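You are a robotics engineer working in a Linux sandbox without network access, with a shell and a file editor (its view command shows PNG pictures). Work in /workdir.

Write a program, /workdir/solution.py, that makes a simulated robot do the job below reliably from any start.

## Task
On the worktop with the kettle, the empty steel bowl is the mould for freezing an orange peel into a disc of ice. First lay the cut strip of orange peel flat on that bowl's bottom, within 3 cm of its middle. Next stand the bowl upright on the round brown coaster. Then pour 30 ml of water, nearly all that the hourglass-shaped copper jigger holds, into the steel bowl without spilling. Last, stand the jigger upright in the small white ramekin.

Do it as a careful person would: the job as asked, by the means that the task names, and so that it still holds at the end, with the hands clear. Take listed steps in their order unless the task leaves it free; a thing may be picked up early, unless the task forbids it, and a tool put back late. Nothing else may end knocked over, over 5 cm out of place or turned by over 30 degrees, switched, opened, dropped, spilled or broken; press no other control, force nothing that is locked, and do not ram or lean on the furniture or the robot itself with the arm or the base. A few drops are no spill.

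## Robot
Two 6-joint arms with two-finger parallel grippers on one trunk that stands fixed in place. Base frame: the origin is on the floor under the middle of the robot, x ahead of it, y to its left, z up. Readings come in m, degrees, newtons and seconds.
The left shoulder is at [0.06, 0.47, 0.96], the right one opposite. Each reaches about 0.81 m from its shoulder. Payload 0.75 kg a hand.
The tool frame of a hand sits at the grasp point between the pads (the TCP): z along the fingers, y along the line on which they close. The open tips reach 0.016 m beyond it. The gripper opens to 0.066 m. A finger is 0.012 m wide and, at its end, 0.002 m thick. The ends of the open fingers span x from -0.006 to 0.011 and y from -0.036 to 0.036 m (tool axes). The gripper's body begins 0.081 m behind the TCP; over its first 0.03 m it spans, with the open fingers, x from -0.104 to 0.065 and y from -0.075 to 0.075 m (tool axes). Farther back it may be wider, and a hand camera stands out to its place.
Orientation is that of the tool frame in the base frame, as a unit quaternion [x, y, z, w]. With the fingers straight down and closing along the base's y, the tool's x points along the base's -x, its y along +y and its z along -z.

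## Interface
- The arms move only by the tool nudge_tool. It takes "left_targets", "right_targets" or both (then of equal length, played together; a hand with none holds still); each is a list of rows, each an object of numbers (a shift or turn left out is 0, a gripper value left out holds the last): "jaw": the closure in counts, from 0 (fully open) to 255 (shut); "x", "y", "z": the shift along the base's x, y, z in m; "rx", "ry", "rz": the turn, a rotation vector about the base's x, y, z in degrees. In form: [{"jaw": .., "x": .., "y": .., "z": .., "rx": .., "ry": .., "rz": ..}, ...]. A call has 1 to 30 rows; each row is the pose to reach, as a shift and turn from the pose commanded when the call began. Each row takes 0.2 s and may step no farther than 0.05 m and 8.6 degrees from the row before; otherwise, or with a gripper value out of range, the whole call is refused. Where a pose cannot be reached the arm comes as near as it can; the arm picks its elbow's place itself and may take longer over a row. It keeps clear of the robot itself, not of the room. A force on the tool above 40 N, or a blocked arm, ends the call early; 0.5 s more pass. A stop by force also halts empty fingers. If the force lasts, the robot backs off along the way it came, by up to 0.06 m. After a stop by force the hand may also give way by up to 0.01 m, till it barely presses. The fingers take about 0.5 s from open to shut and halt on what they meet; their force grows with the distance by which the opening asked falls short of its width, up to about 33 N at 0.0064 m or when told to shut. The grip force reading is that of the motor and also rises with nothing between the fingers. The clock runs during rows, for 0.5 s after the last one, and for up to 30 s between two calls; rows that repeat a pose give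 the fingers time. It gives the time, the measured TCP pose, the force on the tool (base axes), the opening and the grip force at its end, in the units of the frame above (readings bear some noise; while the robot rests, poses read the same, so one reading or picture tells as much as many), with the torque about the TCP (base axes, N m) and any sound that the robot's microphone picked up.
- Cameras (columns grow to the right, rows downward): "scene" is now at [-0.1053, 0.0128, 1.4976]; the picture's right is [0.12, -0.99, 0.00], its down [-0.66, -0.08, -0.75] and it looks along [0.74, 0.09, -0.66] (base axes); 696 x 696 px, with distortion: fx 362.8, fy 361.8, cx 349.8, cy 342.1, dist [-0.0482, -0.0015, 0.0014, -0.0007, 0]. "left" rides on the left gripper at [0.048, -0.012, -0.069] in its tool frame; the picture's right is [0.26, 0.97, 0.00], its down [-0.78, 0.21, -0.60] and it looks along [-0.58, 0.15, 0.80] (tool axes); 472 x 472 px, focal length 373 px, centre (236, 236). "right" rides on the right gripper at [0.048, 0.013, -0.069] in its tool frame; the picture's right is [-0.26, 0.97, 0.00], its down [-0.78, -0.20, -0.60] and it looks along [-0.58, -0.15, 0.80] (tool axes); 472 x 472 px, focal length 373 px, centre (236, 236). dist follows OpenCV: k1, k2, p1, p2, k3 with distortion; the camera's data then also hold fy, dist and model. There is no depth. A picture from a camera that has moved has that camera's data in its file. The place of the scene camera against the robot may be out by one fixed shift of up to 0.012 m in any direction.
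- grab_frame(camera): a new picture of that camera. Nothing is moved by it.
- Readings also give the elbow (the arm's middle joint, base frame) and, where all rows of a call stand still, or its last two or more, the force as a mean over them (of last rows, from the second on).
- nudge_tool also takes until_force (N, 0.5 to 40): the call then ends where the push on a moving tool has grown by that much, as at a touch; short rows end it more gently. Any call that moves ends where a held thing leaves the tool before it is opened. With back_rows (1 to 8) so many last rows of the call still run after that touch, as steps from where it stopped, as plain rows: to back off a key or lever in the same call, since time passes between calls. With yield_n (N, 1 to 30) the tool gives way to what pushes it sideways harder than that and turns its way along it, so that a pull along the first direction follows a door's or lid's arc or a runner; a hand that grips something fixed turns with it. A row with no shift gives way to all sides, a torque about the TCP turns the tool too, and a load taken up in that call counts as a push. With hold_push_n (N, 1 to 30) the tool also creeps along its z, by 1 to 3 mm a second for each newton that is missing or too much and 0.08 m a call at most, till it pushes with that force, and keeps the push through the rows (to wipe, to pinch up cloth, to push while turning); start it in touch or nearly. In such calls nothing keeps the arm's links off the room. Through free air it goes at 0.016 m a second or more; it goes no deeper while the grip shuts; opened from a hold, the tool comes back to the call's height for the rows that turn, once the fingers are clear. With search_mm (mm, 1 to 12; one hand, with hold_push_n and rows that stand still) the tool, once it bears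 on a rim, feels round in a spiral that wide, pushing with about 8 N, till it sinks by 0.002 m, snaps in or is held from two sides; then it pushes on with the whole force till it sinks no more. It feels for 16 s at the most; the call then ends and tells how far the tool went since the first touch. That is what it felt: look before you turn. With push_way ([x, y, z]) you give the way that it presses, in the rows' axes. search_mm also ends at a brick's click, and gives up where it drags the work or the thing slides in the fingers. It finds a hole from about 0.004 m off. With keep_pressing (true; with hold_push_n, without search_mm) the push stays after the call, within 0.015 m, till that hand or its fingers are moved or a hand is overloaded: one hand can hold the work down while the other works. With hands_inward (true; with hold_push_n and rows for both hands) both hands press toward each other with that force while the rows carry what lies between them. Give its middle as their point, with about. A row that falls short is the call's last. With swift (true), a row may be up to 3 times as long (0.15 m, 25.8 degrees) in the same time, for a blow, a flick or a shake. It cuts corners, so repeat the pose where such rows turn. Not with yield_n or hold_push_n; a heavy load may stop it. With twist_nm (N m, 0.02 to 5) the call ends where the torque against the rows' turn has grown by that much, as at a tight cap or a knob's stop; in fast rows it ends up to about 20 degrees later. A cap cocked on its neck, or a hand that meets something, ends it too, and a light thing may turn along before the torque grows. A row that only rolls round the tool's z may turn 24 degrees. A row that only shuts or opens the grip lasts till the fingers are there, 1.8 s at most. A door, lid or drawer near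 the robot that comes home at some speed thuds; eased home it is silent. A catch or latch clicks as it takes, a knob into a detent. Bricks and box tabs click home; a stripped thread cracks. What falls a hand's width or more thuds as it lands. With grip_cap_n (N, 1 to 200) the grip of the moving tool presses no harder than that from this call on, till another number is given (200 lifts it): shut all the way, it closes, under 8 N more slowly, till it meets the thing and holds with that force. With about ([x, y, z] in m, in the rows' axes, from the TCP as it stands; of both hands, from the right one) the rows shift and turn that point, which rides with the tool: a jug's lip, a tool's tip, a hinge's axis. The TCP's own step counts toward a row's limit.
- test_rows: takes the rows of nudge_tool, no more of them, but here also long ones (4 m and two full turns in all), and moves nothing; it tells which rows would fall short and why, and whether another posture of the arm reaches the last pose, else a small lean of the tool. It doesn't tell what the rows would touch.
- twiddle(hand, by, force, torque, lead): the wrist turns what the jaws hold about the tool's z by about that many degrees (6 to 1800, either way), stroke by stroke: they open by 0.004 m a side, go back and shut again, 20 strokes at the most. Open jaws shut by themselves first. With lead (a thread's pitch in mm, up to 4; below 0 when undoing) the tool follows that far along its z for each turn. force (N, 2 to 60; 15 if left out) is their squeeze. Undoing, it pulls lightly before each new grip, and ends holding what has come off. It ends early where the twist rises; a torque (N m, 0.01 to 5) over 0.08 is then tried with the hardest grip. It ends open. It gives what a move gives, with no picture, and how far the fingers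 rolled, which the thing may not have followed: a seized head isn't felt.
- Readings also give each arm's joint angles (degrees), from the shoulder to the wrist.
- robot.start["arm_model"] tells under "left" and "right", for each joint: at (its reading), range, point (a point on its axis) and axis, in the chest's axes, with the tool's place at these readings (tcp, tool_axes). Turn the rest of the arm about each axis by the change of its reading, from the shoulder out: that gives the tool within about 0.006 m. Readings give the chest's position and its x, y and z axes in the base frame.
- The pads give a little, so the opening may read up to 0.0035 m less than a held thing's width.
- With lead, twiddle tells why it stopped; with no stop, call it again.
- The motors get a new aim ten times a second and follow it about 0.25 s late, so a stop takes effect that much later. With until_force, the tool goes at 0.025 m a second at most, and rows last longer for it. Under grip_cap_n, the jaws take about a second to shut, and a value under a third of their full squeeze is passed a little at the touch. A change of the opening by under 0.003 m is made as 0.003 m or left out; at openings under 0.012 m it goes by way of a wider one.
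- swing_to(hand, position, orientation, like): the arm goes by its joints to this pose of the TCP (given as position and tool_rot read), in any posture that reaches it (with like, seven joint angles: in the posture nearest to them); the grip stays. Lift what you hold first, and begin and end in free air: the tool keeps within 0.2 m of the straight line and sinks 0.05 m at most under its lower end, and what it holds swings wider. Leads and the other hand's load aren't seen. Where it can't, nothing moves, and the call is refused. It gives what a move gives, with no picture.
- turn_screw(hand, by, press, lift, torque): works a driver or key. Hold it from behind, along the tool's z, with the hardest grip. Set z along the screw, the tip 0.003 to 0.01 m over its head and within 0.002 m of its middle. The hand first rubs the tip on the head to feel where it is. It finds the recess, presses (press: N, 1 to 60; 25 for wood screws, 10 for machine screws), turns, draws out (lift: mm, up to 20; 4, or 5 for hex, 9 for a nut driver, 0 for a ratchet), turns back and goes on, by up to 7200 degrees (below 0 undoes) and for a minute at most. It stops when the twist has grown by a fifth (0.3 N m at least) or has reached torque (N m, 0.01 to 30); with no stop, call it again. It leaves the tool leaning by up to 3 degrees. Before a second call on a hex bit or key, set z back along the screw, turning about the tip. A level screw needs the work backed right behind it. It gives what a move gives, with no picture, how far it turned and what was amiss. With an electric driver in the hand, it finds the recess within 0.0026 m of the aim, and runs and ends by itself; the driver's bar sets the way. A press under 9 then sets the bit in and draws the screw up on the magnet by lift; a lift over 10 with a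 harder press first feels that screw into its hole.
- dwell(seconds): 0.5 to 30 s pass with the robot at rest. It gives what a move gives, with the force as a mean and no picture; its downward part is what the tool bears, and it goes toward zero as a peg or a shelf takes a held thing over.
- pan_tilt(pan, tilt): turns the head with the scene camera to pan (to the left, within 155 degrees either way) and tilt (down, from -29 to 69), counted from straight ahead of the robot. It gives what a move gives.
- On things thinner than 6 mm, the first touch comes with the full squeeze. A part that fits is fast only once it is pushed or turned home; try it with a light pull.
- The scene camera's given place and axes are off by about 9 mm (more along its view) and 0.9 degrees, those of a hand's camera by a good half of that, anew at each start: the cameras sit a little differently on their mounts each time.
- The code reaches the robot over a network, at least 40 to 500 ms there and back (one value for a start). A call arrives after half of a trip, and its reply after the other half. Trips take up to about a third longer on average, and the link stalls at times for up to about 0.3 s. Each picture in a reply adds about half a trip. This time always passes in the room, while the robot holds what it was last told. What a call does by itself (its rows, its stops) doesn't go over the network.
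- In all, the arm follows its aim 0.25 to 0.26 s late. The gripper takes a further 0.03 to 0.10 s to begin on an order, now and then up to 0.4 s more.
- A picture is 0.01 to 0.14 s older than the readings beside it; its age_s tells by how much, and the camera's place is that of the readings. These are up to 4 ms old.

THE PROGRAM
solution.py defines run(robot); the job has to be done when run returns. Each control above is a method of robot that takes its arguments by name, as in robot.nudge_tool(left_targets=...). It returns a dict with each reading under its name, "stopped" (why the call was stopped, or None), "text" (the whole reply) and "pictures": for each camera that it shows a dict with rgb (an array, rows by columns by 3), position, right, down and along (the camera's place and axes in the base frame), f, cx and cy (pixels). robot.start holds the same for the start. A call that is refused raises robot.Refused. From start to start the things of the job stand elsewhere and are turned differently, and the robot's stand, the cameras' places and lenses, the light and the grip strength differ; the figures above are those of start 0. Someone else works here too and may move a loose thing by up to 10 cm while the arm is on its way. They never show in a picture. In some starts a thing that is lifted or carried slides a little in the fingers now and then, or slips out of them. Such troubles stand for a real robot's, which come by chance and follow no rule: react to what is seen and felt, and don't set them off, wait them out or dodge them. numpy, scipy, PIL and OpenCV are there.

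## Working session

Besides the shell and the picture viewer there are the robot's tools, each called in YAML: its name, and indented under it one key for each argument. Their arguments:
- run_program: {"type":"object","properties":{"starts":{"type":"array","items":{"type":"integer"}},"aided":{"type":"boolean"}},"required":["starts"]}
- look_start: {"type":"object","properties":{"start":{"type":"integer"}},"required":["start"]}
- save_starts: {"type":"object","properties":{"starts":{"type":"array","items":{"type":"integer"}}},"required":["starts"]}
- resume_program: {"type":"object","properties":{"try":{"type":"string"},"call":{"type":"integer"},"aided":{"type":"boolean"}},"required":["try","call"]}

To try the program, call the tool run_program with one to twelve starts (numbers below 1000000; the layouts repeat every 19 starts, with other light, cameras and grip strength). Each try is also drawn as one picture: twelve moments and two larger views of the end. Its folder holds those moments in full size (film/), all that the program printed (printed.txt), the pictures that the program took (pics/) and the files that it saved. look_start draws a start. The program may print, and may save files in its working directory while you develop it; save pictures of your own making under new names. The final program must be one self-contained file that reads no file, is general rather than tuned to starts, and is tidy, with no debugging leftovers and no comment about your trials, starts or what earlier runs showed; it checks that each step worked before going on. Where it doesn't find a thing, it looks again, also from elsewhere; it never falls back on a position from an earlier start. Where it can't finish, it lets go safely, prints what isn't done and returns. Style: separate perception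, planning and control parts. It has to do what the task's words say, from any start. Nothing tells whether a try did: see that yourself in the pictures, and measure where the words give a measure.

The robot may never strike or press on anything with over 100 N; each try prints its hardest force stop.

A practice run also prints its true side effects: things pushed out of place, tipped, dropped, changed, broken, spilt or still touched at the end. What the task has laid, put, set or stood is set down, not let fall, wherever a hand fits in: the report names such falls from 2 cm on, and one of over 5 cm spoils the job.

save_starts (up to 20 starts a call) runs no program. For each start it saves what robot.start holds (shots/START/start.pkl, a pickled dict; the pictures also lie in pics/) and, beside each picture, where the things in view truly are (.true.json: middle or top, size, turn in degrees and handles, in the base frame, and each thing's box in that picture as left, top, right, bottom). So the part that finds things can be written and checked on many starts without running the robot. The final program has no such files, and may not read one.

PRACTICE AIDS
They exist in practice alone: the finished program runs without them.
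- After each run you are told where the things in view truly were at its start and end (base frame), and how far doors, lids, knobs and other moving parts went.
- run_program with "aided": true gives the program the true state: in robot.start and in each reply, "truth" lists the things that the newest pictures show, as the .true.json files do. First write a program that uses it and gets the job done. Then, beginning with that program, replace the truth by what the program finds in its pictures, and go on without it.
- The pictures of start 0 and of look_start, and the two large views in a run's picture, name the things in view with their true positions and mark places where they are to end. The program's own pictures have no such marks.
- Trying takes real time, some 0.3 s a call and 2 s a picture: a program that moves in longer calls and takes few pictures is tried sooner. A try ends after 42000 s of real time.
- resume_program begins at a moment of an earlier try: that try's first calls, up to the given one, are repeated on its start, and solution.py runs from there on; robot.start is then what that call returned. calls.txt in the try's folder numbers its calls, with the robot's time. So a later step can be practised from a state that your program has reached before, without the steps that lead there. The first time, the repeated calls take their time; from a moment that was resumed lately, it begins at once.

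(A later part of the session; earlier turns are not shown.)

```bash
cd /workdir; cat src/c_world.py
```

```text
# ======================================================================================================
# Perception: what is known of the things, the cameras and the joints
# ======================================================================================================

THINGS = ("peel", "bowl", "coaster", "jigger", "ramekin")
JOINT_SLOP = np.array([0.12, 0.2, 0.2, 0.5, 0.5, 0.6])      # share of a joint's error that varies with posture
Load = namedtuple("Load", "name pose")                      # a held thing and its pose in the tool frame


class World:
    """A Kalman filter over the errors of cameras and joints and the places of the things."""

    def __init__(self):
        spreads = {"room": [1.0], "scene camera": [0.012] * 3 + [1.0] * 3}
        for side in SHOULDERS:
            spreads[side + " camera"] = [0.007] * 3 + [0.55] * 3
            spreads[side + " joints"] = [0.7, 0.8, 0.8, 2, 2, 3]
            spreads[side + " slop"] = list(JOINT_SLOP)
        spreads.update({name: [1.0, 1.0] for name in THINGS})
        ends = np.cumsum([len(spread) for spread in spreads.values()])
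        self.slots = {key: np.arange(end - len(spreads[key]), end) for key, end in zip(spreads, ends)}
        self.state = np.zeros(ends[-1])
        self.covariance = np.diag(np.concatenate(list(spreads.values())) ** 2)
        self.known = set()          # things whose place on the worktop is known
        self.fixtures = {}          # other obstacles, as (foot, radius, height)
        self.loads = {side: None for side in SHOULDERS}
        self.peel_axis, self.peel_width = 0.0, 0.0

    def foot(self, name, state=None):
        return at_height((self.state if state is None else state)[self.slots[name]], self.floor_under(name))

    def floor_under(self, name):
        bearers = {"peel": ("bowl", "coaster"), "bowl": ("coaster",), "jigger": ("ramekin", "coaster")}
        for bearer in bearers.get(name, ()):
            apart = gap(self.state[self.slots[name]], self.state[self.slots[bearer]])
            if bearer in self.known and apart < SHAPES[bearer].radius:
                return self.floor_under(bearer) + FLOORS[bearer]
        return TOP

    def put(self, name, place, spread):
        self._blur(name, 0, spread)
        self.state[self.slots[name]] = place[:2]
        self.known.add(name)

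    def joint_errors(self, side, state=None):
        state = self.state if state is None else state
        return state[self.slots[side + " joints"]] + state[self.slots[side + " slop"]]

    def arm_moved(self, side, degrees):
        keep = np.exp(-degrees / 40)
        self._blur(side + " slop", keep, JOINT_SLOP * np.sqrt(1 - keep ** 2))

    def head_moved(self):
        self._blur("scene camera", 1, [0.005] * 3 + [0.5] * 3)

    def _blur(self, key, keep, spread):
        slot = self.slots[key]
        self.state[slot] *= keep
        self.covariance[slot] *= keep
        self.covariance[:, slot] *= keep
        self.covariance[slot, slot] += np.square(spread)

    def _slopes(self, keys, function, state):
        value = function(state)
        slopes = np.zeros((len(value), len(state)))
        for index in np.concatenate([self.slots[key] for key in keys]):
            nudged = state.copy()
            nudged[index] += 1e-4
            slopes[:, index] = (function(nudged) - value) / 1e-4
        return value, slopes

    def foresee(self, keys, function):
        """Value and covariance of a function of the state that depends on these slots."""
        value, slopes = self._slopes(keys, function, self.state)
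        return value, slopes @ self.covariance @ slopes.T

    def surprise(self, keys, misses):
        value, spread = self.foresee(keys, misses)
        return float(np.sqrt(value @ np.linalg.solve(spread + np.eye(len(value)), value)))

    def correct(self, keys, misses, softness=(None, None)):
        """Takes in a measurement; misses(state) is counted in its standard deviations.

        There is one pass for each softness: the size from which on a miss counts as an outlier.
        """
        state = self.state
        for soft in softness:
            value, slopes = self._slopes(keys, misses, state)
            noise = np.ones(len(value)) if soft is None else 1 + (value / soft) ** 2
            spread = slopes @ self.covariance @ slopes.T + np.diag(noise)
            gain = np.linalg.solve(spread, slopes @ self.covariance).T
            state = self.state + gain @ (slopes @ (state - self.state) - value)
        covariance = self.covariance - gain @ slopes @ self.covariance
        self.state, self.covariance = state, (covariance + covariance.T) / 2


class View:
    """A picture that is tied to the World: it is posed by the World's state and corrects it."""

    WORKTOP = [(x, y) for x in (0.33, 0.53, 0.73) for y in (-0.4, -0.2, 0.0, 0.2, 0.4)]

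    def __init__(self, picture, world, camera, mount):
        self.picture, self.world, self.camera, self.mount = picture, world, camera, mount
        self.carrier = picture.camera @ mount.inverse()
        self.keys = [camera + " camera"]
        if camera in SHOULDERS:
            self.keys += [camera + " joints", camera + " slop"]
            self.joints = joints_for(camera, self.carrier)
        self.sightings = {}
        self.repose()

    def mount_at(self, state):
        error = state[self.world.slots[self.camera + " camera"]]
        return Pose(error[:3], turn(error[3:])) @ self.mount

    def camera_at(self, state):
        if self.camera not in SHOULDERS:
            return self.carrier @ self.mount_at(state)
        return tool_pose(self.camera, self.joints + self.world.joint_errors(self.camera, state)) @ self.mount_at(state)

    def repose(self):
        self.picture.camera = self.camera_at(self.world.state)

    def hide(self, points, margin):
        if self.picture.camera.to_inner(points)[:, 2].min() > 0.005:
            self.picture.hide(self.picture.project(points), margin)

    def use_fingers(self, width):
        """Corrects the hand camera's mount by where the fingers show; tells whether they were found."""
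        mount = self.picture.camera = self.mount_at(self.world.state)
        shift = locate_fingers(self.picture, width)
        if shift is not None:
            seen = mount.to_inner(shift)

            def misses(state):
                return (self.mount_at(state).to_inner(np.zeros(3)) - seen) / 0.001

            if self.world.surprise(self.keys[:1], misses) < 5:
                self.world.correct(self.keys[:1], misses)
        self.repose()
        return shift is not None

    def use_straight_edges(self):
        """Corrects the camera's turn by the edges that run along the room's axes."""
        normals, mids, lengths = straight_edges(self.picture)
        keys = self.keys + ["room"]

        def slants(state):
            axes = about_z(state[self.world.slots["room"][0]]) @ self.camera_at(state).R
            return normals @ axes.T / np.sqrt(1.05 - (mids @ axes.T) ** 2)

        if len(lengths) < 2:
            return
        slant, spread = self.world.foresee(keys, lambda state: slants(state).ravel())
        noise = 0.004 + 0.35 / lengths
        doubt = np.sqrt(np.diag(spread)).reshape(-1, 3)
        off = np.abs(slant).reshape(-1, 3) / np.hypot(doubt, noise[:, None])
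        rows = np.flatnonzero((off.min(1) < 3) & (np.sort(off, axis=1)[:, 1] > 3))
        axes = off.argmin(1)[rows]
        if len(rows) >= 2 and (len(rows) >= 6 or doubt[rows, axes].max() < 0.025):
            noise = noise[rows] * np.sqrt(np.maximum(1, np.bincount(axes)[axes] / 10))
            self.world.correct(keys, lambda state: slants(state)[rows, axes] / noise, (4, 2, 1, 1))
            self.repose()

    def _points(self, name):
        foot = self.world.foot(name)
        return foot + (Shape.circle(0.005, 0.03, 8) if name == "peel" else SHAPES[name].surface())

    def _share_shown(self, name):
        points = self._points(name)
        return (self.picture.shows(self.picture.project(points))
                & (self.picture.camera.to_inner(points)[:, 2] > 0.02)).mean()

    def _measure(self, name, feet, reach, lifts, least):
        """A point of the thing as (its place, its height over the foot, its covariance), or None."""
        if name == "peel":
            patch = find_peel(self.picture, feet[0] + UP * 0.005, reach if len(feet) == 1 else 0.6)
            if not (patch and patch.whole):
                return None
            way = patch.middle - self.picture.camera.p
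            if self.camera in SHOULDERS or name not in self.world.known:
                self.world.peel_axis, self.world.peel_width = long_axis(patch.outline)
            return patch.middle, 0.005, np.outer(way, way) * 0.2 ** 2 + np.eye(3) * 0.0015 ** 2
        found = find_shape(self.picture, SHAPES[name], feet, reach, lifts)
        if not found or found[1] < least or found[0].quality < 0.3 or found[0].share < 0.2:
            return None
        seen = self.sightings[name] = found[0]
        if any(gap(seen.pose.p, foot) < radius for foot, radius, _ in self.world.fixtures.values()):
            return None
        return seen.pose.to_outer(UP * seen.middle), seen.middle, seen.covariance

    def _take_in(self, name, point, height, covariance):
        camera, keys = self.picture.camera, self.keys + [name]
        seen = camera.to_inner(point)
        covariance = (camera.R.T @ covariance @ camera.R + np.outer(seen, seen) * 0.012 ** 2
                      + np.eye(3) * (0.0007 + 0.002 * seen[2]) ** 2)
        whiten = np.linalg.inv(np.linalg.cholesky(covariance))

        def misses(state):
            return whiten @ (self.camera_at(state).to_inner(self.world.foot(name, state) + UP * height) - seen)

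        if name not in self.world.known or self.world.surprise(keys, misses) > 4:
            self.world.put(name, point, 0.1)
            if self.world.surprise(keys, misses) > 3:
                whiten = whiten / self.world.surprise(keys, misses)
        self.world.correct(keys, misses)
        self.repose()

    def _spot(self, name, wanted):
        """Looks for one thing: at its place, then round about, and on the whole worktop if it is lost."""
        found = None
        if name in self.world.known:
            foot, shown = self.world.foot(name), self._share_shown(name)
            _, spread = self.world.foresee(self.keys + [name],
                                           lambda state: self.camera_at(state).to_inner(self.world.foot(name, state)))
            reach = np.clip(2.5 * np.sqrt(np.trace(spread)), 0.012, 0.05)
            lifts = np.arange(-1, 1.1, 0.5) * reach / 2 if reach > 0.02 else (0.0,)
            if shown > 0.15:
                found = self._measure(name, [foot], reach + 0.01 * (name == "peel"), lifts, 0.1)
            if not found and (wanted or shown > 0.7):
                found = self._measure(name, [foot], 0.125, (0.0,), 0.2)
        elif wanted:
            feet = sorted((at_height(spot, TOP) for spot in self.WORKTOP), key=lambda foot: gap(foot, (0.5, 0)))
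            found = self._measure(name, feet, 0.1, (-0.01, 0.01), 0.17)
        if found:
            self._take_in(name, *found)
        return bool(found)

    def spot_things(self, wanted):
        """Takes in all things that show, the nearest first, and returns their names."""
        def distance(name):
            if name not in self.world.known:
                return 10
            top = self._points(name)[:, 2].max()
            nested = 0.06 * (name in ("peel", "jigger"))
            return np.linalg.norm(at_height(self.world.foot(name), top) - self.picture.camera.p) - nested

        seen = set()
        for name in sorted(THINGS, key=distance):
            if self._spot(name, name in wanted):
                seen.add(name)
                if name != "peel":
                    self.hide(self._points(name), 1)
        return seen

    def spot_fixtures(self):
        feet = [at_height(spot, TOP) for spot in self.WORKTOP + [(0.53, -0.6), (0.73, -0.6)]]
        kettle = find_shape(self.picture, SHAPES["kettle"], feet, 0.1)
        if kettle and kettle[1] > 0.08:
            self.world.fixtures["kettle"] = (kettle[0].pose.p, 0.11, 0.25)
        fruit = [patch.middle for area, patch in find_patches(self.picture, "fruit", TOP + 0.06)
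                 if area > 0.004 and np.linalg.norm(patch.middle[:2]) < 1.1]
        if fruit:
            self.world.fixtures["fruit"] = (at_height(fruit[0], TOP), 0.115, 0.09)


class Eyes:
    """Takes pictures and brings the World up to date with them."""

    def __init__(self, link, world):
        self.link, self.world = link, world
        self.mounts = {}
        self.finger_checks = {side: 0 for side in SHOULDERS}

    def view(self, camera):
        """A new View in which the robot and what it holds are marked as hidden."""
        picture = Picture(self.link.picture(camera))
        if camera not in SHOULDERS:
            view = View(picture, self.world, camera, Pose(np.zeros(3), picture.camera.R))
            for side in SHOULDERS:
                elbow, wrist, tool = arm_chain(side, self.true_joints(side))
                for part in [link_points(SHOULDERS[side], elbow), link_points(elbow, wrist)]:
                    view.hide(part, 2)
                for part in GRIPPER_PARTS:
                    view.hide(tool.to_outer(part), 2)
        else:
            if camera not in self.mounts:
                self.mounts[camera] = self.link.pose(camera).inverse() @ picture.camera
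            view = View(picture, self.world, camera, self.mounts[camera])
            if self.finger_checks[camera] < 3 and self.link.width(camera) > 0.045 and not self.world.loads[camera]:
                self.finger_checks[camera] += view.use_fingers(self.link.width(camera))
        for side in [camera] if camera in SHOULDERS else SHOULDERS:
            tool = tool_pose(side, self.true_joints(side))
            for finger in (-1, 1):
                view.hide(tool.to_outer(finger_corners(self.link.width(side), finger)), 6 if side == camera else 2)
        return view

    def true_joints(self, side):
        return joints_for(side, self.link.pose(side)) + self.world.joint_errors(side)

    def look(self, camera, *wanted):
        """Looks at all things, and harder for the wanted ones; returns the View and the names of those seen."""
        view = self.view(camera)
        for side, load in self.world.loads.items():
            if load and camera in (side, "scene"):
                self._check_load(view, side, load)
        if camera not in SHOULDERS:
            view.use_straight_edges()
        seen = view.spot_things(wanted)
        if camera in SHOULDERS:
            view.use_straight_edges()
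        return view, seen

    def peel_between_fingers(self, side):
        picture = self.view(side).picture
        spots = box_points((0.008, 0.034), (-0.015, 0.015), (TIP - 0.006, TIP + 0.006))
        pixels = picture.project(tool_pose(side, self.true_joints(side)).to_outer(spots))
        return picture.look_up(np.maximum(picture.materials["peel"], picture.materials["fruit"]), pixels).mean() > 0.15

    def _check_load(self, view, side, load):
        """Follows a held thing that has slid in the fingers, and marks it as hidden."""
        tool = tool_pose(side, self.true_joints(side))
        if load.name == "peel":
            view.hide((tool @ load.pose).to_outer(box_points((-0.035, 0.035), (-0.025, 0.025), (0, 0.01))), 3)
            return
        shape, pose = SHAPES[load.name], tool @ load.pose
        if load.name == "jigger" and view.camera == side:
            seen = fit_shape(view.picture, shape, pose, [0.003] * 3 + [3, 5], 0.004)
            if seen and seen.quality > 0.2:
                pose = seen.pose
                self.world.loads[side] = Load(load.name, tool.inverse() @ pose)
        view.hide(pose.to_outer(shape.surface()), 3)
```

```bash
cd /workdir; cat src/b_see.py
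```

```text
# ======================================================================================================
# Perception: pictures and the shapes in them
# ======================================================================================================

class Lens:
    """Maps between camera axes (right, down, along) and pixels."""

    def __init__(self, data):
        self.focal = np.array([data["f"], data.get("fy", data["f"])])
        self.centre = np.array([data["cx"], data["cy"]]) - 0.5
        self.dist = np.asarray(data.get("dist", np.zeros(5)), float)

    def pixels(self, points):
        depth = np.maximum(points[..., 2], 1e-3)
        x, y = np.clip(points[..., 0] / depth, -2, 2), np.clip(points[..., 1] / depth, -2, 2)
        if self.dist.any():
            k1, k2, p1, p2, k3 = self.dist
            r2 = np.minimum(x * x + y * y, 2.5)
            gain = 1 + r2 * (k1 + r2 * (k2 + r2 * k3))
            x, y = (x * gain + 2 * p1 * x * y + p2 * (r2 + 2 * x * x),
                    y * gain + p1 * (r2 + 2 * y * y) + 2 * p2 * x * y)
        return np.stack([x, y], -1) * self.focal + self.centre

    def rays(self, pixels):
        flat = (np.asarray(pixels, float).reshape(-1, 1, 2) - self.centre) / self.focal
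        flat = cv2.undistortPoints(flat, np.eye(3), self.dist)[:, 0]
        return unit(np.column_stack([flat, np.ones(len(flat))]))


def band(x, low, high, soft):
    """1 between low and high, falling to 0 over `soft` outside."""
    return np.clip(np.minimum(x - low, high - x) / soft + 1, 0, 1)


class Picture:
    """One camera picture as white-balanced log channels, with the camera's best known pose."""

    def __init__(self, data):
        self.lens = Lens(data)
        self.camera = Pose(np.asarray(data["position"], float), Rotation.from_matrix(
            np.column_stack([data["right"], data["down"], data["along"]])).as_matrix())
        self.rgb = np.asarray(data["rgb"])
        log = np.log(cv2.GaussianBlur(self.rgb.astype(np.float32), (0, 0), 0.7) + 10)
        channels = np.dstack([log.mean(2), log[..., 0] - log[..., 1], log[..., 1] - log[..., 2]])
        pale = np.hypot(channels[..., 1], channels[..., 2]) < 0.4
        pale &= channels[..., 0] >= np.percentile(channels[..., 0][pale], 75)
        self.channels = channels - np.median(channels[pale], axis=0)
        self.hidden = np.zeros(self.rgb.shape[:2], np.uint8)
        self.materials = self._materials()
        self._edge_maps = {}

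    def _materials(self):
        light, red, yellow = cv2.split(cv2.GaussianBlur(self.channels, (0, 0), 0.8))
        chroma, hue = np.hypot(red, yellow), np.degrees(np.arctan2(yellow, red))
        return {
            "peel": band(chroma, 0.36, 3, 0.12) * band(hue, 69, 95, 4) * band(light, -1.5, 1, 0.2),
            "cork": band(chroma, 0.26, 0.65, 0.12) * band(hue, 47, 64, 8) * band(light, -1.2, 0, 0.3),
            "copper": band(chroma, 0.18, 0.7, 0.1) * band(hue, 15, 42, 8),
            "fruit": band(chroma, 0.75, 3, 0.15) * band(hue, 35, 66, 4) * band(light, -1.3, 1, 0.2),
            "steel": band(chroma, 0, 0.25, 0.15) * band(light, -4, -0.4, 0.25),
            "china": band(chroma, 0, 0.09, 0.06) * band(light, -0.6, 0.15, 0.2),
            "black": band(chroma, 0, 0.25, 0.15) * band(light, -4, -1.1, 0.3),
        }

    def project(self, points):
        return self.lens.pixels(self.camera.to_inner(points))

    def on_level(self, pixels, z):
        """Where the rays through these pixels meet the level plane at height z."""
        rays = self.lens.rays(pixels) @ self.camera.R.T
        return self.camera.p + rays * ((z - self.camera.p[2]) / np.minimum(rays[:, 2:], -1e-3))

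    def pixels_per_metre(self, point):
        return self.lens.focal[0] / max(self.camera.to_inner(point)[2], 0.03)

    def hide(self, pixels, margin):
        """Marks the convex hull of these pixels as covered by something else."""
        hull = cv2.convexHull(np.round(pixels).astype(np.int32))
        cv2.fillConvexPoly(self.hidden, hull, 1)
        cv2.polylines(self.hidden, [hull], True, 1, int(2 * margin + 1))

    def look_up(self, image, pixels):
        """Values of an image of any size at these pixels of the picture."""
        zoom = image.shape[1] / self.rgb.shape[1]
        at = ((pixels + 0.5) * zoom).astype(int)
        return image[np.clip(at[..., 1], 0, image.shape[0] - 1), np.clip(at[..., 0], 0, image.shape[1] - 1)]

    def shows(self, pixels):
        inside = ((pixels > 2) & (pixels < np.array(self.rgb.shape[1::-1]) - 3)).all(-1)
        return inside & (self.look_up(self.hidden, pixels) == 0)

    def edge_map(self, zoom, weights, faint):
        """Edge directions as doubled-angle vectors, of length near 1 where the contrast is over `faint`."""
        key = (round(zoom, 1), weights, faint)
        if key not in self._edge_maps:
            small = cv2.resize(self.channels * np.float32(weights), None, fx=key[0], fy=key[0],
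                               interpolation=cv2.INTER_AREA)
            gx, gy = (cv2.Sobel(small, cv2.CV_32F, dx, 1 - dx) / 4 for dx in (1, 0))
            xx, yy, xy = (gx * gx).sum(2), (gy * gy).sum(2), (gx * gy).sum(2)
            doubled = np.dstack([xx - yy, 2 * xy]) / (xx + yy + faint ** 2)[..., None]
            self._edge_maps[key] = cv2.GaussianBlur(doubled, (0, 0), 0.9)
        return self._edge_maps[key]

    def edges_near(self, pixels, normals, reach, weights, faint):
        """Offset along each normal to the clearest edge within `reach` pixels, and whether there is one."""
        steps = np.arange(-reach - 1.0, reach + 1.01, 0.5)
        sideways = np.linspace(-1, 1, 5) * (1.5 + reach / 6)
        tangents = normals[:, ::-1] * [-1, 1]
        at = (pixels[:, None, None] + steps[:, None, None] * normals[:, None, None]
              + sideways[:, None] * tangents[:, None, None])
        strength = 0
        for channel, weight in enumerate(weights):
            if weight:
                profile = map_coordinates(self.channels[..., channel], [at[..., 1], at[..., 0]],
                                          order=1, mode="nearest").mean(2)
                strength = strength + (weight * (profile[:, 4:] - profile[:, :-4])) ** 2
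        strength, steps = np.sqrt(strength), steps[2:-2]
        peak = (strength[:, 1:-1] >= strength[:, :-2]) & (strength[:, 1:-1] > strength[:, 2:])
        merit = peak * np.sqrt(strength[:, 1:-1]) * np.exp(-0.5 * (steps[1:-1] / reach) ** 2)
        best, rows = merit.argmax(1) + 1, np.arange(len(pixels))
        before, here, after = (strength[rows, best + k] for k in (-1, 0, 1))
        offsets = steps[best] + 0.25 * (after - before) / np.maximum(2 * here - before - after, 1e-6)
        return offsets, (merit.max(1) > 0) & (here > faint) & (np.abs(offsets) <= reach)


class Shape:
    """A thing that is round about its own z axis, with its origin in the middle of its foot.

    profile: (height, radius) from foot to top.  rings: (height, radius) of circles that show as edges.
    sides: height ranges whose outline shows as an edge.  probes: (height, radius) of circles on which
    `material` is seen.  weights: of the picture's channels for its edges.  grain: step of a search.
    """

    def __init__(self, profile, rings, sides, probes, material, weights, faint, grain):
        self.heights, self.radii = np.array(profile).T
        self.rings, self.sides, self.probes = rings, sides, probes
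        self.material, self.weights, self.faint, self.grain = material, weights, faint, grain
        self.height, self.radius = self.heights[-1], self.radii.max()

    def radius_at(self, height):
        return np.interp(height, self.heights, self.radii)

    @staticmethod
    def circle(height, radius, count):
        angles = np.linspace(0, 2 * np.pi, count, endpoint=False)
        return np.column_stack([radius * np.cos(angles), radius * np.sin(angles), np.full(count, height)])

    def surface(self, count=12):
        return np.vstack([self.circle(h, r, count) for h, r in zip(self.heights, self.radii)])

    def _unhidden(self, points, eye):
        way = unit(eye - points)[:, None] * np.linspace(0.004, 0.13, 33)[:, None] + points[:, None]
        within = np.hypot(way[..., 0], way[..., 1]) < self.radius_at(way[..., 2]) - 0.0008
        return ~(within & (way[..., 2] > 0) & (way[..., 2] < self.height)).any(1)

    def outline(self, eye, spacing):
        """Points and tangents of the edges that are seen from `eye`, all in the thing's own frame."""
        points, tangents = [], []
        for height, radius in self.rings:
            ring = self.circle(height, radius, int(2 * np.pi * radius / spacing))
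            points.append(ring)
            tangents.append(np.cross(UP, ring) / radius)
        for (low, high), side in itertools.product(self.sides, (-1, 1)):
            h = np.arange(low, high, spacing * 0.6)
            r = self.radius_at(h)
            slope = (self.radius_at(h + 1e-4) - r) / 1e-4
            cosine = (r - slope * (h - eye[2])) / np.hypot(*eye[:2])
            angle = np.arctan2(eye[1], eye[0]) + side * np.arccos(np.clip(cosine, -1, 1))
            x, y, real = np.cos(angle), np.sin(angle), np.abs(cosine) < 0.95
            points.append(np.column_stack([r * x, r * y, h])[real])
            tangents.append(unit(np.column_stack([slope * x, slope * y, np.ones(len(h))]))[real])
        points, tangents = np.vstack(points), np.vstack(tangents)
        seen = self._unhidden(points, eye)
        return points[seen], tangents[seen]

    def probe_points(self):
        return np.vstack([self.circle(h, r, 12) for h, r in self.probes])


SHAPES = {
    "bowl": Shape([(0, 0.045), (0.008, 0.062), (0.022, 0.074), (0.04, 0.079), (0.055, 0.081)],
                  rings=[(0.055, 0.081)], sides=[], probes=[(0.055, 0.072), (0.055, 0.045)],
                  material="steel", weights=(1, 0, 0), faint=0.09, grain=0.005),
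    "coaster": Shape([(0, 0.05), (0.006, 0.05)], rings=[(0.004, 0.05)], sides=[],
                     probes=[(0.006, 0.042), (0.006, 0.022)],
                     material="cork", weights=(0.4, 2, 2), faint=0.15, grain=0.004),
    "ramekin": Shape([(0, 0.041), (0.04, 0.0443), (0.046, 0.0448)],
                     rings=[(0.046, 0.041), (0.045, 0.0448), (0.001, 0.041)], sides=[(0.006, 0.04)],
                     probes=[(0.046, 0.03), (0.02, 0.035)],
                     material="china", weights=(1, 0, 0), faint=0.03, grain=0.003),
    "jigger": Shape([(0, 0.0195), (0.0467, 0.0107), (0.0507, 0.0107), (0.121, 0.0225)],
                    rings=[(0.121, 0.0225), (0, 0.0195)], sides=[(0.003, 0.044), (0.054, 0.119)],
                    probes=[(0.012, 0.013), (0.03, 0.01), (0.065, 0.01), (0.085, 0.012)],
                    material="copper", weights=(0.6, 2, 2), faint=0.12, grain=0.003),
    "kettle": Shape([(0, 0.0895), (0.02, 0.0895), (0.021, 0.078), (0.06, 0.076), (0.215, 0.06)],
                    rings=[(0.001, 0.0895), (0.215, 0.06)], sides=[(0.07, 0.19)], probes=[(0.012, 0.086), (0.218, 0.03)],
                    material="black", weights=(1, 0, 0), faint=0.15, grain=0.008),
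}
FLOORS = {"bowl": 0.003, "coaster": 0.006, "ramekin": 0.008}     # height at which they bear other things

Sighting = namedtuple("Sighting", "pose middle covariance quality share")


def projected_edges(picture, points, tangents):
    pixels = picture.project(points)
    along = unit(picture.project(points + 0.0005 * tangents) - pixels)
    return pixels, along[..., ::-1] * [1, -1]


def material_share(picture, shape, points):
    pixels = picture.project(points)
    shown = picture.shows(pixels)
    share = (picture.look_up(picture.materials[shape.material], pixels) * shown).sum(-1)
    return np.minimum(1, 1.6 * share / np.maximum(shown.sum(-1), 3))


def likely_feet(picture, shape, foot, reach, lifts, count):
    """The places within `reach` of `foot` at which the standing shape matches best, as (merit, foot)."""
    points, tangents = shape.outline(picture.camera.p - foot, 0.2 * shape.radius)
    axis = np.arange(-reach, reach + 1e-6, shape.grain)
    feet = foot + np.stack(np.meshgrid(axis, axis, lifts, indexing="ij"), -1)
    colour = material_share(picture, shape, feet[..., None, :] + shape.probe_points()[::2])
    hopeful = colour > 0.4
    if not hopeful.any():
        return []
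    pixels, normals = projected_edges(picture, feet[hopeful][:, None] + points, tangents)
    zoom = np.clip(1.6 / (shape.grain * picture.pixels_per_metre(foot)), 0.1, 1)
    edges = picture.look_up(picture.edge_map(zoom, shape.weights, shape.faint), pixels)
    x, y = normals[..., 0], normals[..., 1]
    shown = picture.shows(pixels)
    agreement = ((edges[..., 0] * (x * x - y * y) + edges[..., 1] * 2 * x * y) * shown).sum(1)
    merit = np.zeros(colour.shape)
    merit[hopeful] = colour[hopeful] * agreement / (shown.sum(1) + 0.2 * len(points))
    peaks = (merit == maximum_filter(merit, (5, 5, 2 * len(lifts)))) & (merit > 0.08)
    return sorted(zip(merit[peaks], feet[peaks]), key=lambda pair: -pair[0])[:count]


def fit_shape(picture, shape, start, slack, reach):
    """Moves the shape from pose `start` onto the picture's edges that lie within `reach` (m) of its own.

    slack: how far it may shift (3 values) and tilt (2 values, about its own x and y).  The Sighting tells
    the pose, the middle of the edges with its covariance, how well they match and what share is in view.
    """
    def moved(change):
        change = change * slack
        pivot = UP * shape.height / 2
        tilt = start.R @ turn([change[3], change[4], 0])
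        return Pose(start.to_outer(pivot) + change[:3] - tilt @ pivot, tilt)

    slack, change = np.asarray(slack, float), np.zeros(5)
    scale = picture.pixels_per_metre(start.to_outer(UP * shape.height / 2))
    fine = max(2.0, 0.0012 * scale)
    for window in np.geomspace(max(reach * scale, 1.5 * fine), fine, 5):
        pose = moved(change)
        points, tangents = shape.outline(pose.to_inner(picture.camera.p), max(0.06 * shape.radius, 2.5 / scale))
        pixels, normals = projected_edges(picture, pose.to_outer(points), tangents @ pose.R.T)
        shown = picture.shows(pixels)
        offsets, found = picture.edges_near(pixels, normals, window, shape.weights, shape.faint)
        used = shown & found
        if used.sum() < 12:
            return None
        targets = (pixels + normals * offsets[:, None])[used]
        noise = max(0.3 * window, 0.6)

        def misses(trial):
            return ((picture.project(moved(trial).to_outer(points[used])) - targets) * normals[used]).sum(1)

        for _ in range(3):
            miss = misses(change)
            slopes = np.column_stack([(misses(change + 1e-3 * e) - miss) / 1e-3 for e in np.eye(5)])
            trust = min(1, 16 / len(points)) / noise ** 2 / (1 + (miss / noise) ** 2)
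            stiffness = (slopes.T * trust) @ slopes + np.eye(5)
            change = change - np.linalg.solve(stiffness, (slopes.T * trust) @ miss + change)
    pose = moved(change)
    matched = np.exp(-0.5 * (misses(change) / (0.5 * fine)) ** 2).sum() / shown.sum()
    quality = matched * material_share(picture, shape, pose.to_outer(shape.probe_points()))
    covariance = (np.linalg.inv(stiffness) * np.outer(slack, slack))[:3, :3]
    return Sighting(pose, points[used, 2].mean(), covariance, float(quality), shown.mean())


def find_shape(picture, shape, feet, reach, lifts=(0.0,)):
    """The best Sighting of the standing shape within `reach` of any of `feet`, or None."""
    guesses = [guess for foot in feet for guess in likely_feet(picture, shape, foot, reach, lifts, 3)]
    best, best_merit = None, 0
    for merit, foot in sorted(guesses, key=lambda pair: -pair[0])[:3]:
        seen = fit_shape(picture, shape, standing(foot), [0.03, 0.03, 0.02, 1.5, 1.5], 1.3 * shape.grain)
        if seen and merit * seen.quality > best_merit:
            best, best_merit = seen, merit * seen.quality
    return best and (best, best_merit)


def straight_edges(picture):
    """Long straight edges as normals of their planes through the camera, mid rays and lengths in pixels."""
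    grey = cv2.cvtColor(picture.rgb, cv2.COLOR_RGB2GRAY)
    grey = np.clip(grey * (200 / max(np.percentile(grey, 85), 40)), 0, 255).astype(np.uint8)
    found = cv2.createLineSegmentDetector().detect(grey)[0]
    ends = np.zeros((0, 2, 2)) if found is None else found.reshape(-1, 2, 2).astype(float)
    lengths = np.linalg.norm(ends[:, 0] - ends[:, 1], axis=1)
    keep = (lengths > 25) & picture.shows(ends.mean(1))
    keep &= picture.shows(0.85 * ends + 0.15 * ends[:, ::-1]).all(1)
    if not keep.any():
        return np.zeros((0, 3)), np.zeros((0, 3)), np.zeros(0)
    first, last = picture.lens.rays(ends[keep, 0]), picture.lens.rays(ends[keep, 1])
    return unit(np.cross(first, last)), unit(first + last), lengths[keep]


def locate_fingers(picture, width):
    """Shift by which the fingers lie off their place, for a picture posed in the tool frame, or None."""
    points, tangents = [], []
    for side in (-1, 1):
        corner = finger_corners(width, side)
        for a, b, end, count in ((1, 5, 0.35, 10), (0, 2, 0.88, 6), (2, 6, 0.75, 14)):
            part = np.linspace(0.12 * end, end, count)[:, None]
            points.append(corner[a] + (corner[b] - corner[a]) * part)
            tangents.append(np.tile(unit(corner[b] - corner[a]), (count, 1)))
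    points, tangents = np.vstack(points), np.vstack(tangents)
    across = np.arange(-0.016, 0.0161, 0.001)
    grid = np.stack(np.meshgrid(across, across, np.arange(-0.027, 0.0271, 0.003)), -1).reshape(-1, 3)
    grid = grid @ picture.camera.R.T
    pixels, normals = projected_edges(picture, points + grid[:, None], tangents)
    edges = picture.look_up(picture.edge_map(0.3, (1, 0, 0), 0.3), pixels)
    x, y = normals[..., 0], normals[..., 1]
    shift = grid[(edges[..., 0] * (x * x - y * y) + edges[..., 1] * 2 * x * y).sum(1).argmax()]
    for window in (9, 5, 3):
        pixels, normals = projected_edges(picture, points + shift, tangents)
        offsets, found = picture.edges_near(pixels, normals, window, (1, 0, 0), 0.3)
        targets = pixels + normals * offsets[:, None]
        fit = least_squares(lambda s: ((picture.project(points + s) - targets) * normals).sum(1) * found,
                            shift, loss="cauchy", f_scale=window / 4, x_scale=1e-3)
        shift = fit.x
    return shift if np.mean(found & (np.abs(fit.fun) < 1.2)) > 0.55 else None


Patch = namedtuple("Patch", "middle outline whole")


def find_patches(picture, material, z):
    """The patches of a material as convex outlines on the level z, with their areas, largest first."""
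    mask = ((picture.materials[material] > 0.5) & (picture.hidden == 0)).astype(np.uint8)
    mask = cv2.morphologyEx(mask, cv2.MORPH_CLOSE, np.ones((3, 3), np.uint8))
    patches = []
    for contour in cv2.findContours(mask, cv2.RETR_EXTERNAL, cv2.CHAIN_APPROX_NONE)[0]:
        if len(contour) < 20:
            continue
        outline = picture.on_level(cv2.convexHull(contour)[:, 0], z)
        moments = cv2.moments(np.float32(1000 * outline[:, :2]))
        if moments["m00"] > 0:
            middle = np.array([moments["m10"], moments["m01"]]) / moments["m00"] / 1000
            fringe = contour + 3 * np.array([[1, 0], [-1, 0], [0, 1], [0, -1]])
            whole = picture.shows(fringe).all(1).mean() > 0.93
            patches.append((moments["m00"] / 1e6, Patch(at_height(middle, z), outline, whole)))
    return sorted(patches, key=lambda pair: -pair[0])


def find_peel(picture, near, reach):
    """The Patch of the peel within `reach` of the point `near`, or None."""
    for area, patch in find_patches(picture, "peel", near[2]):
        length = 2 * np.linalg.norm(patch.outline - patch.middle, axis=1).max()
        around = picture.project(patch.middle + 1.3 * (patch.outline - patch.middle))
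        on_fruit = picture.look_up(picture.materials["fruit"], around).mean() > 0.15
        if 0.0011 < area < 0.0036 and length < 0.095 and gap(patch.middle, near) < reach and not on_fruit:
            return patch
    return None


def long_axis(outline):
    """Heading across which an outline is narrowest, and its width there."""
    headings = np.arange(-90, 90, 2.0)
    widths = np.array([np.ptp(outline @ level(h + 90)) for h in headings])
    return headings[gaussian_filter1d(widths, 4, mode="wrap").argmin()], widths.min()


JIGGER_BOTTOM, JIGGER_WALL = 0.0507, 0.0007


def water_height(picture, pose):
    """Height of the water in the jigger at `pose` above its foot, or None if no clear line is seen."""
    shape, eye = SHAPES["jigger"], pose.to_inner(picture.camera.p)
    away = np.array([level(heading(-eye) + a) for a in np.linspace(-65, 65, 40)])
    heights = np.arange(0.088, 0.1195, 0.00025)
    rings = (shape.radius_at(heights) - JIGGER_WALL)[:, None, None] * away + heights[:, None, None] * UP
    pixels = picture.project(pose.to_outer(rings))
    wall = np.dstack([map_coordinates(picture.channels[..., k], [pixels[..., 1], pixels[..., 0]], order=1)
                      for k in range(3)])
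    step = np.linalg.norm(gaussian_filter1d(wall, 1.5, axis=0, order=1), axis=2)
    line = np.sqrt(step).mean(1)[heights < 0.116]
    return heights[line.argmax()] if line.max() > 1.3 * np.median(line) else None
```

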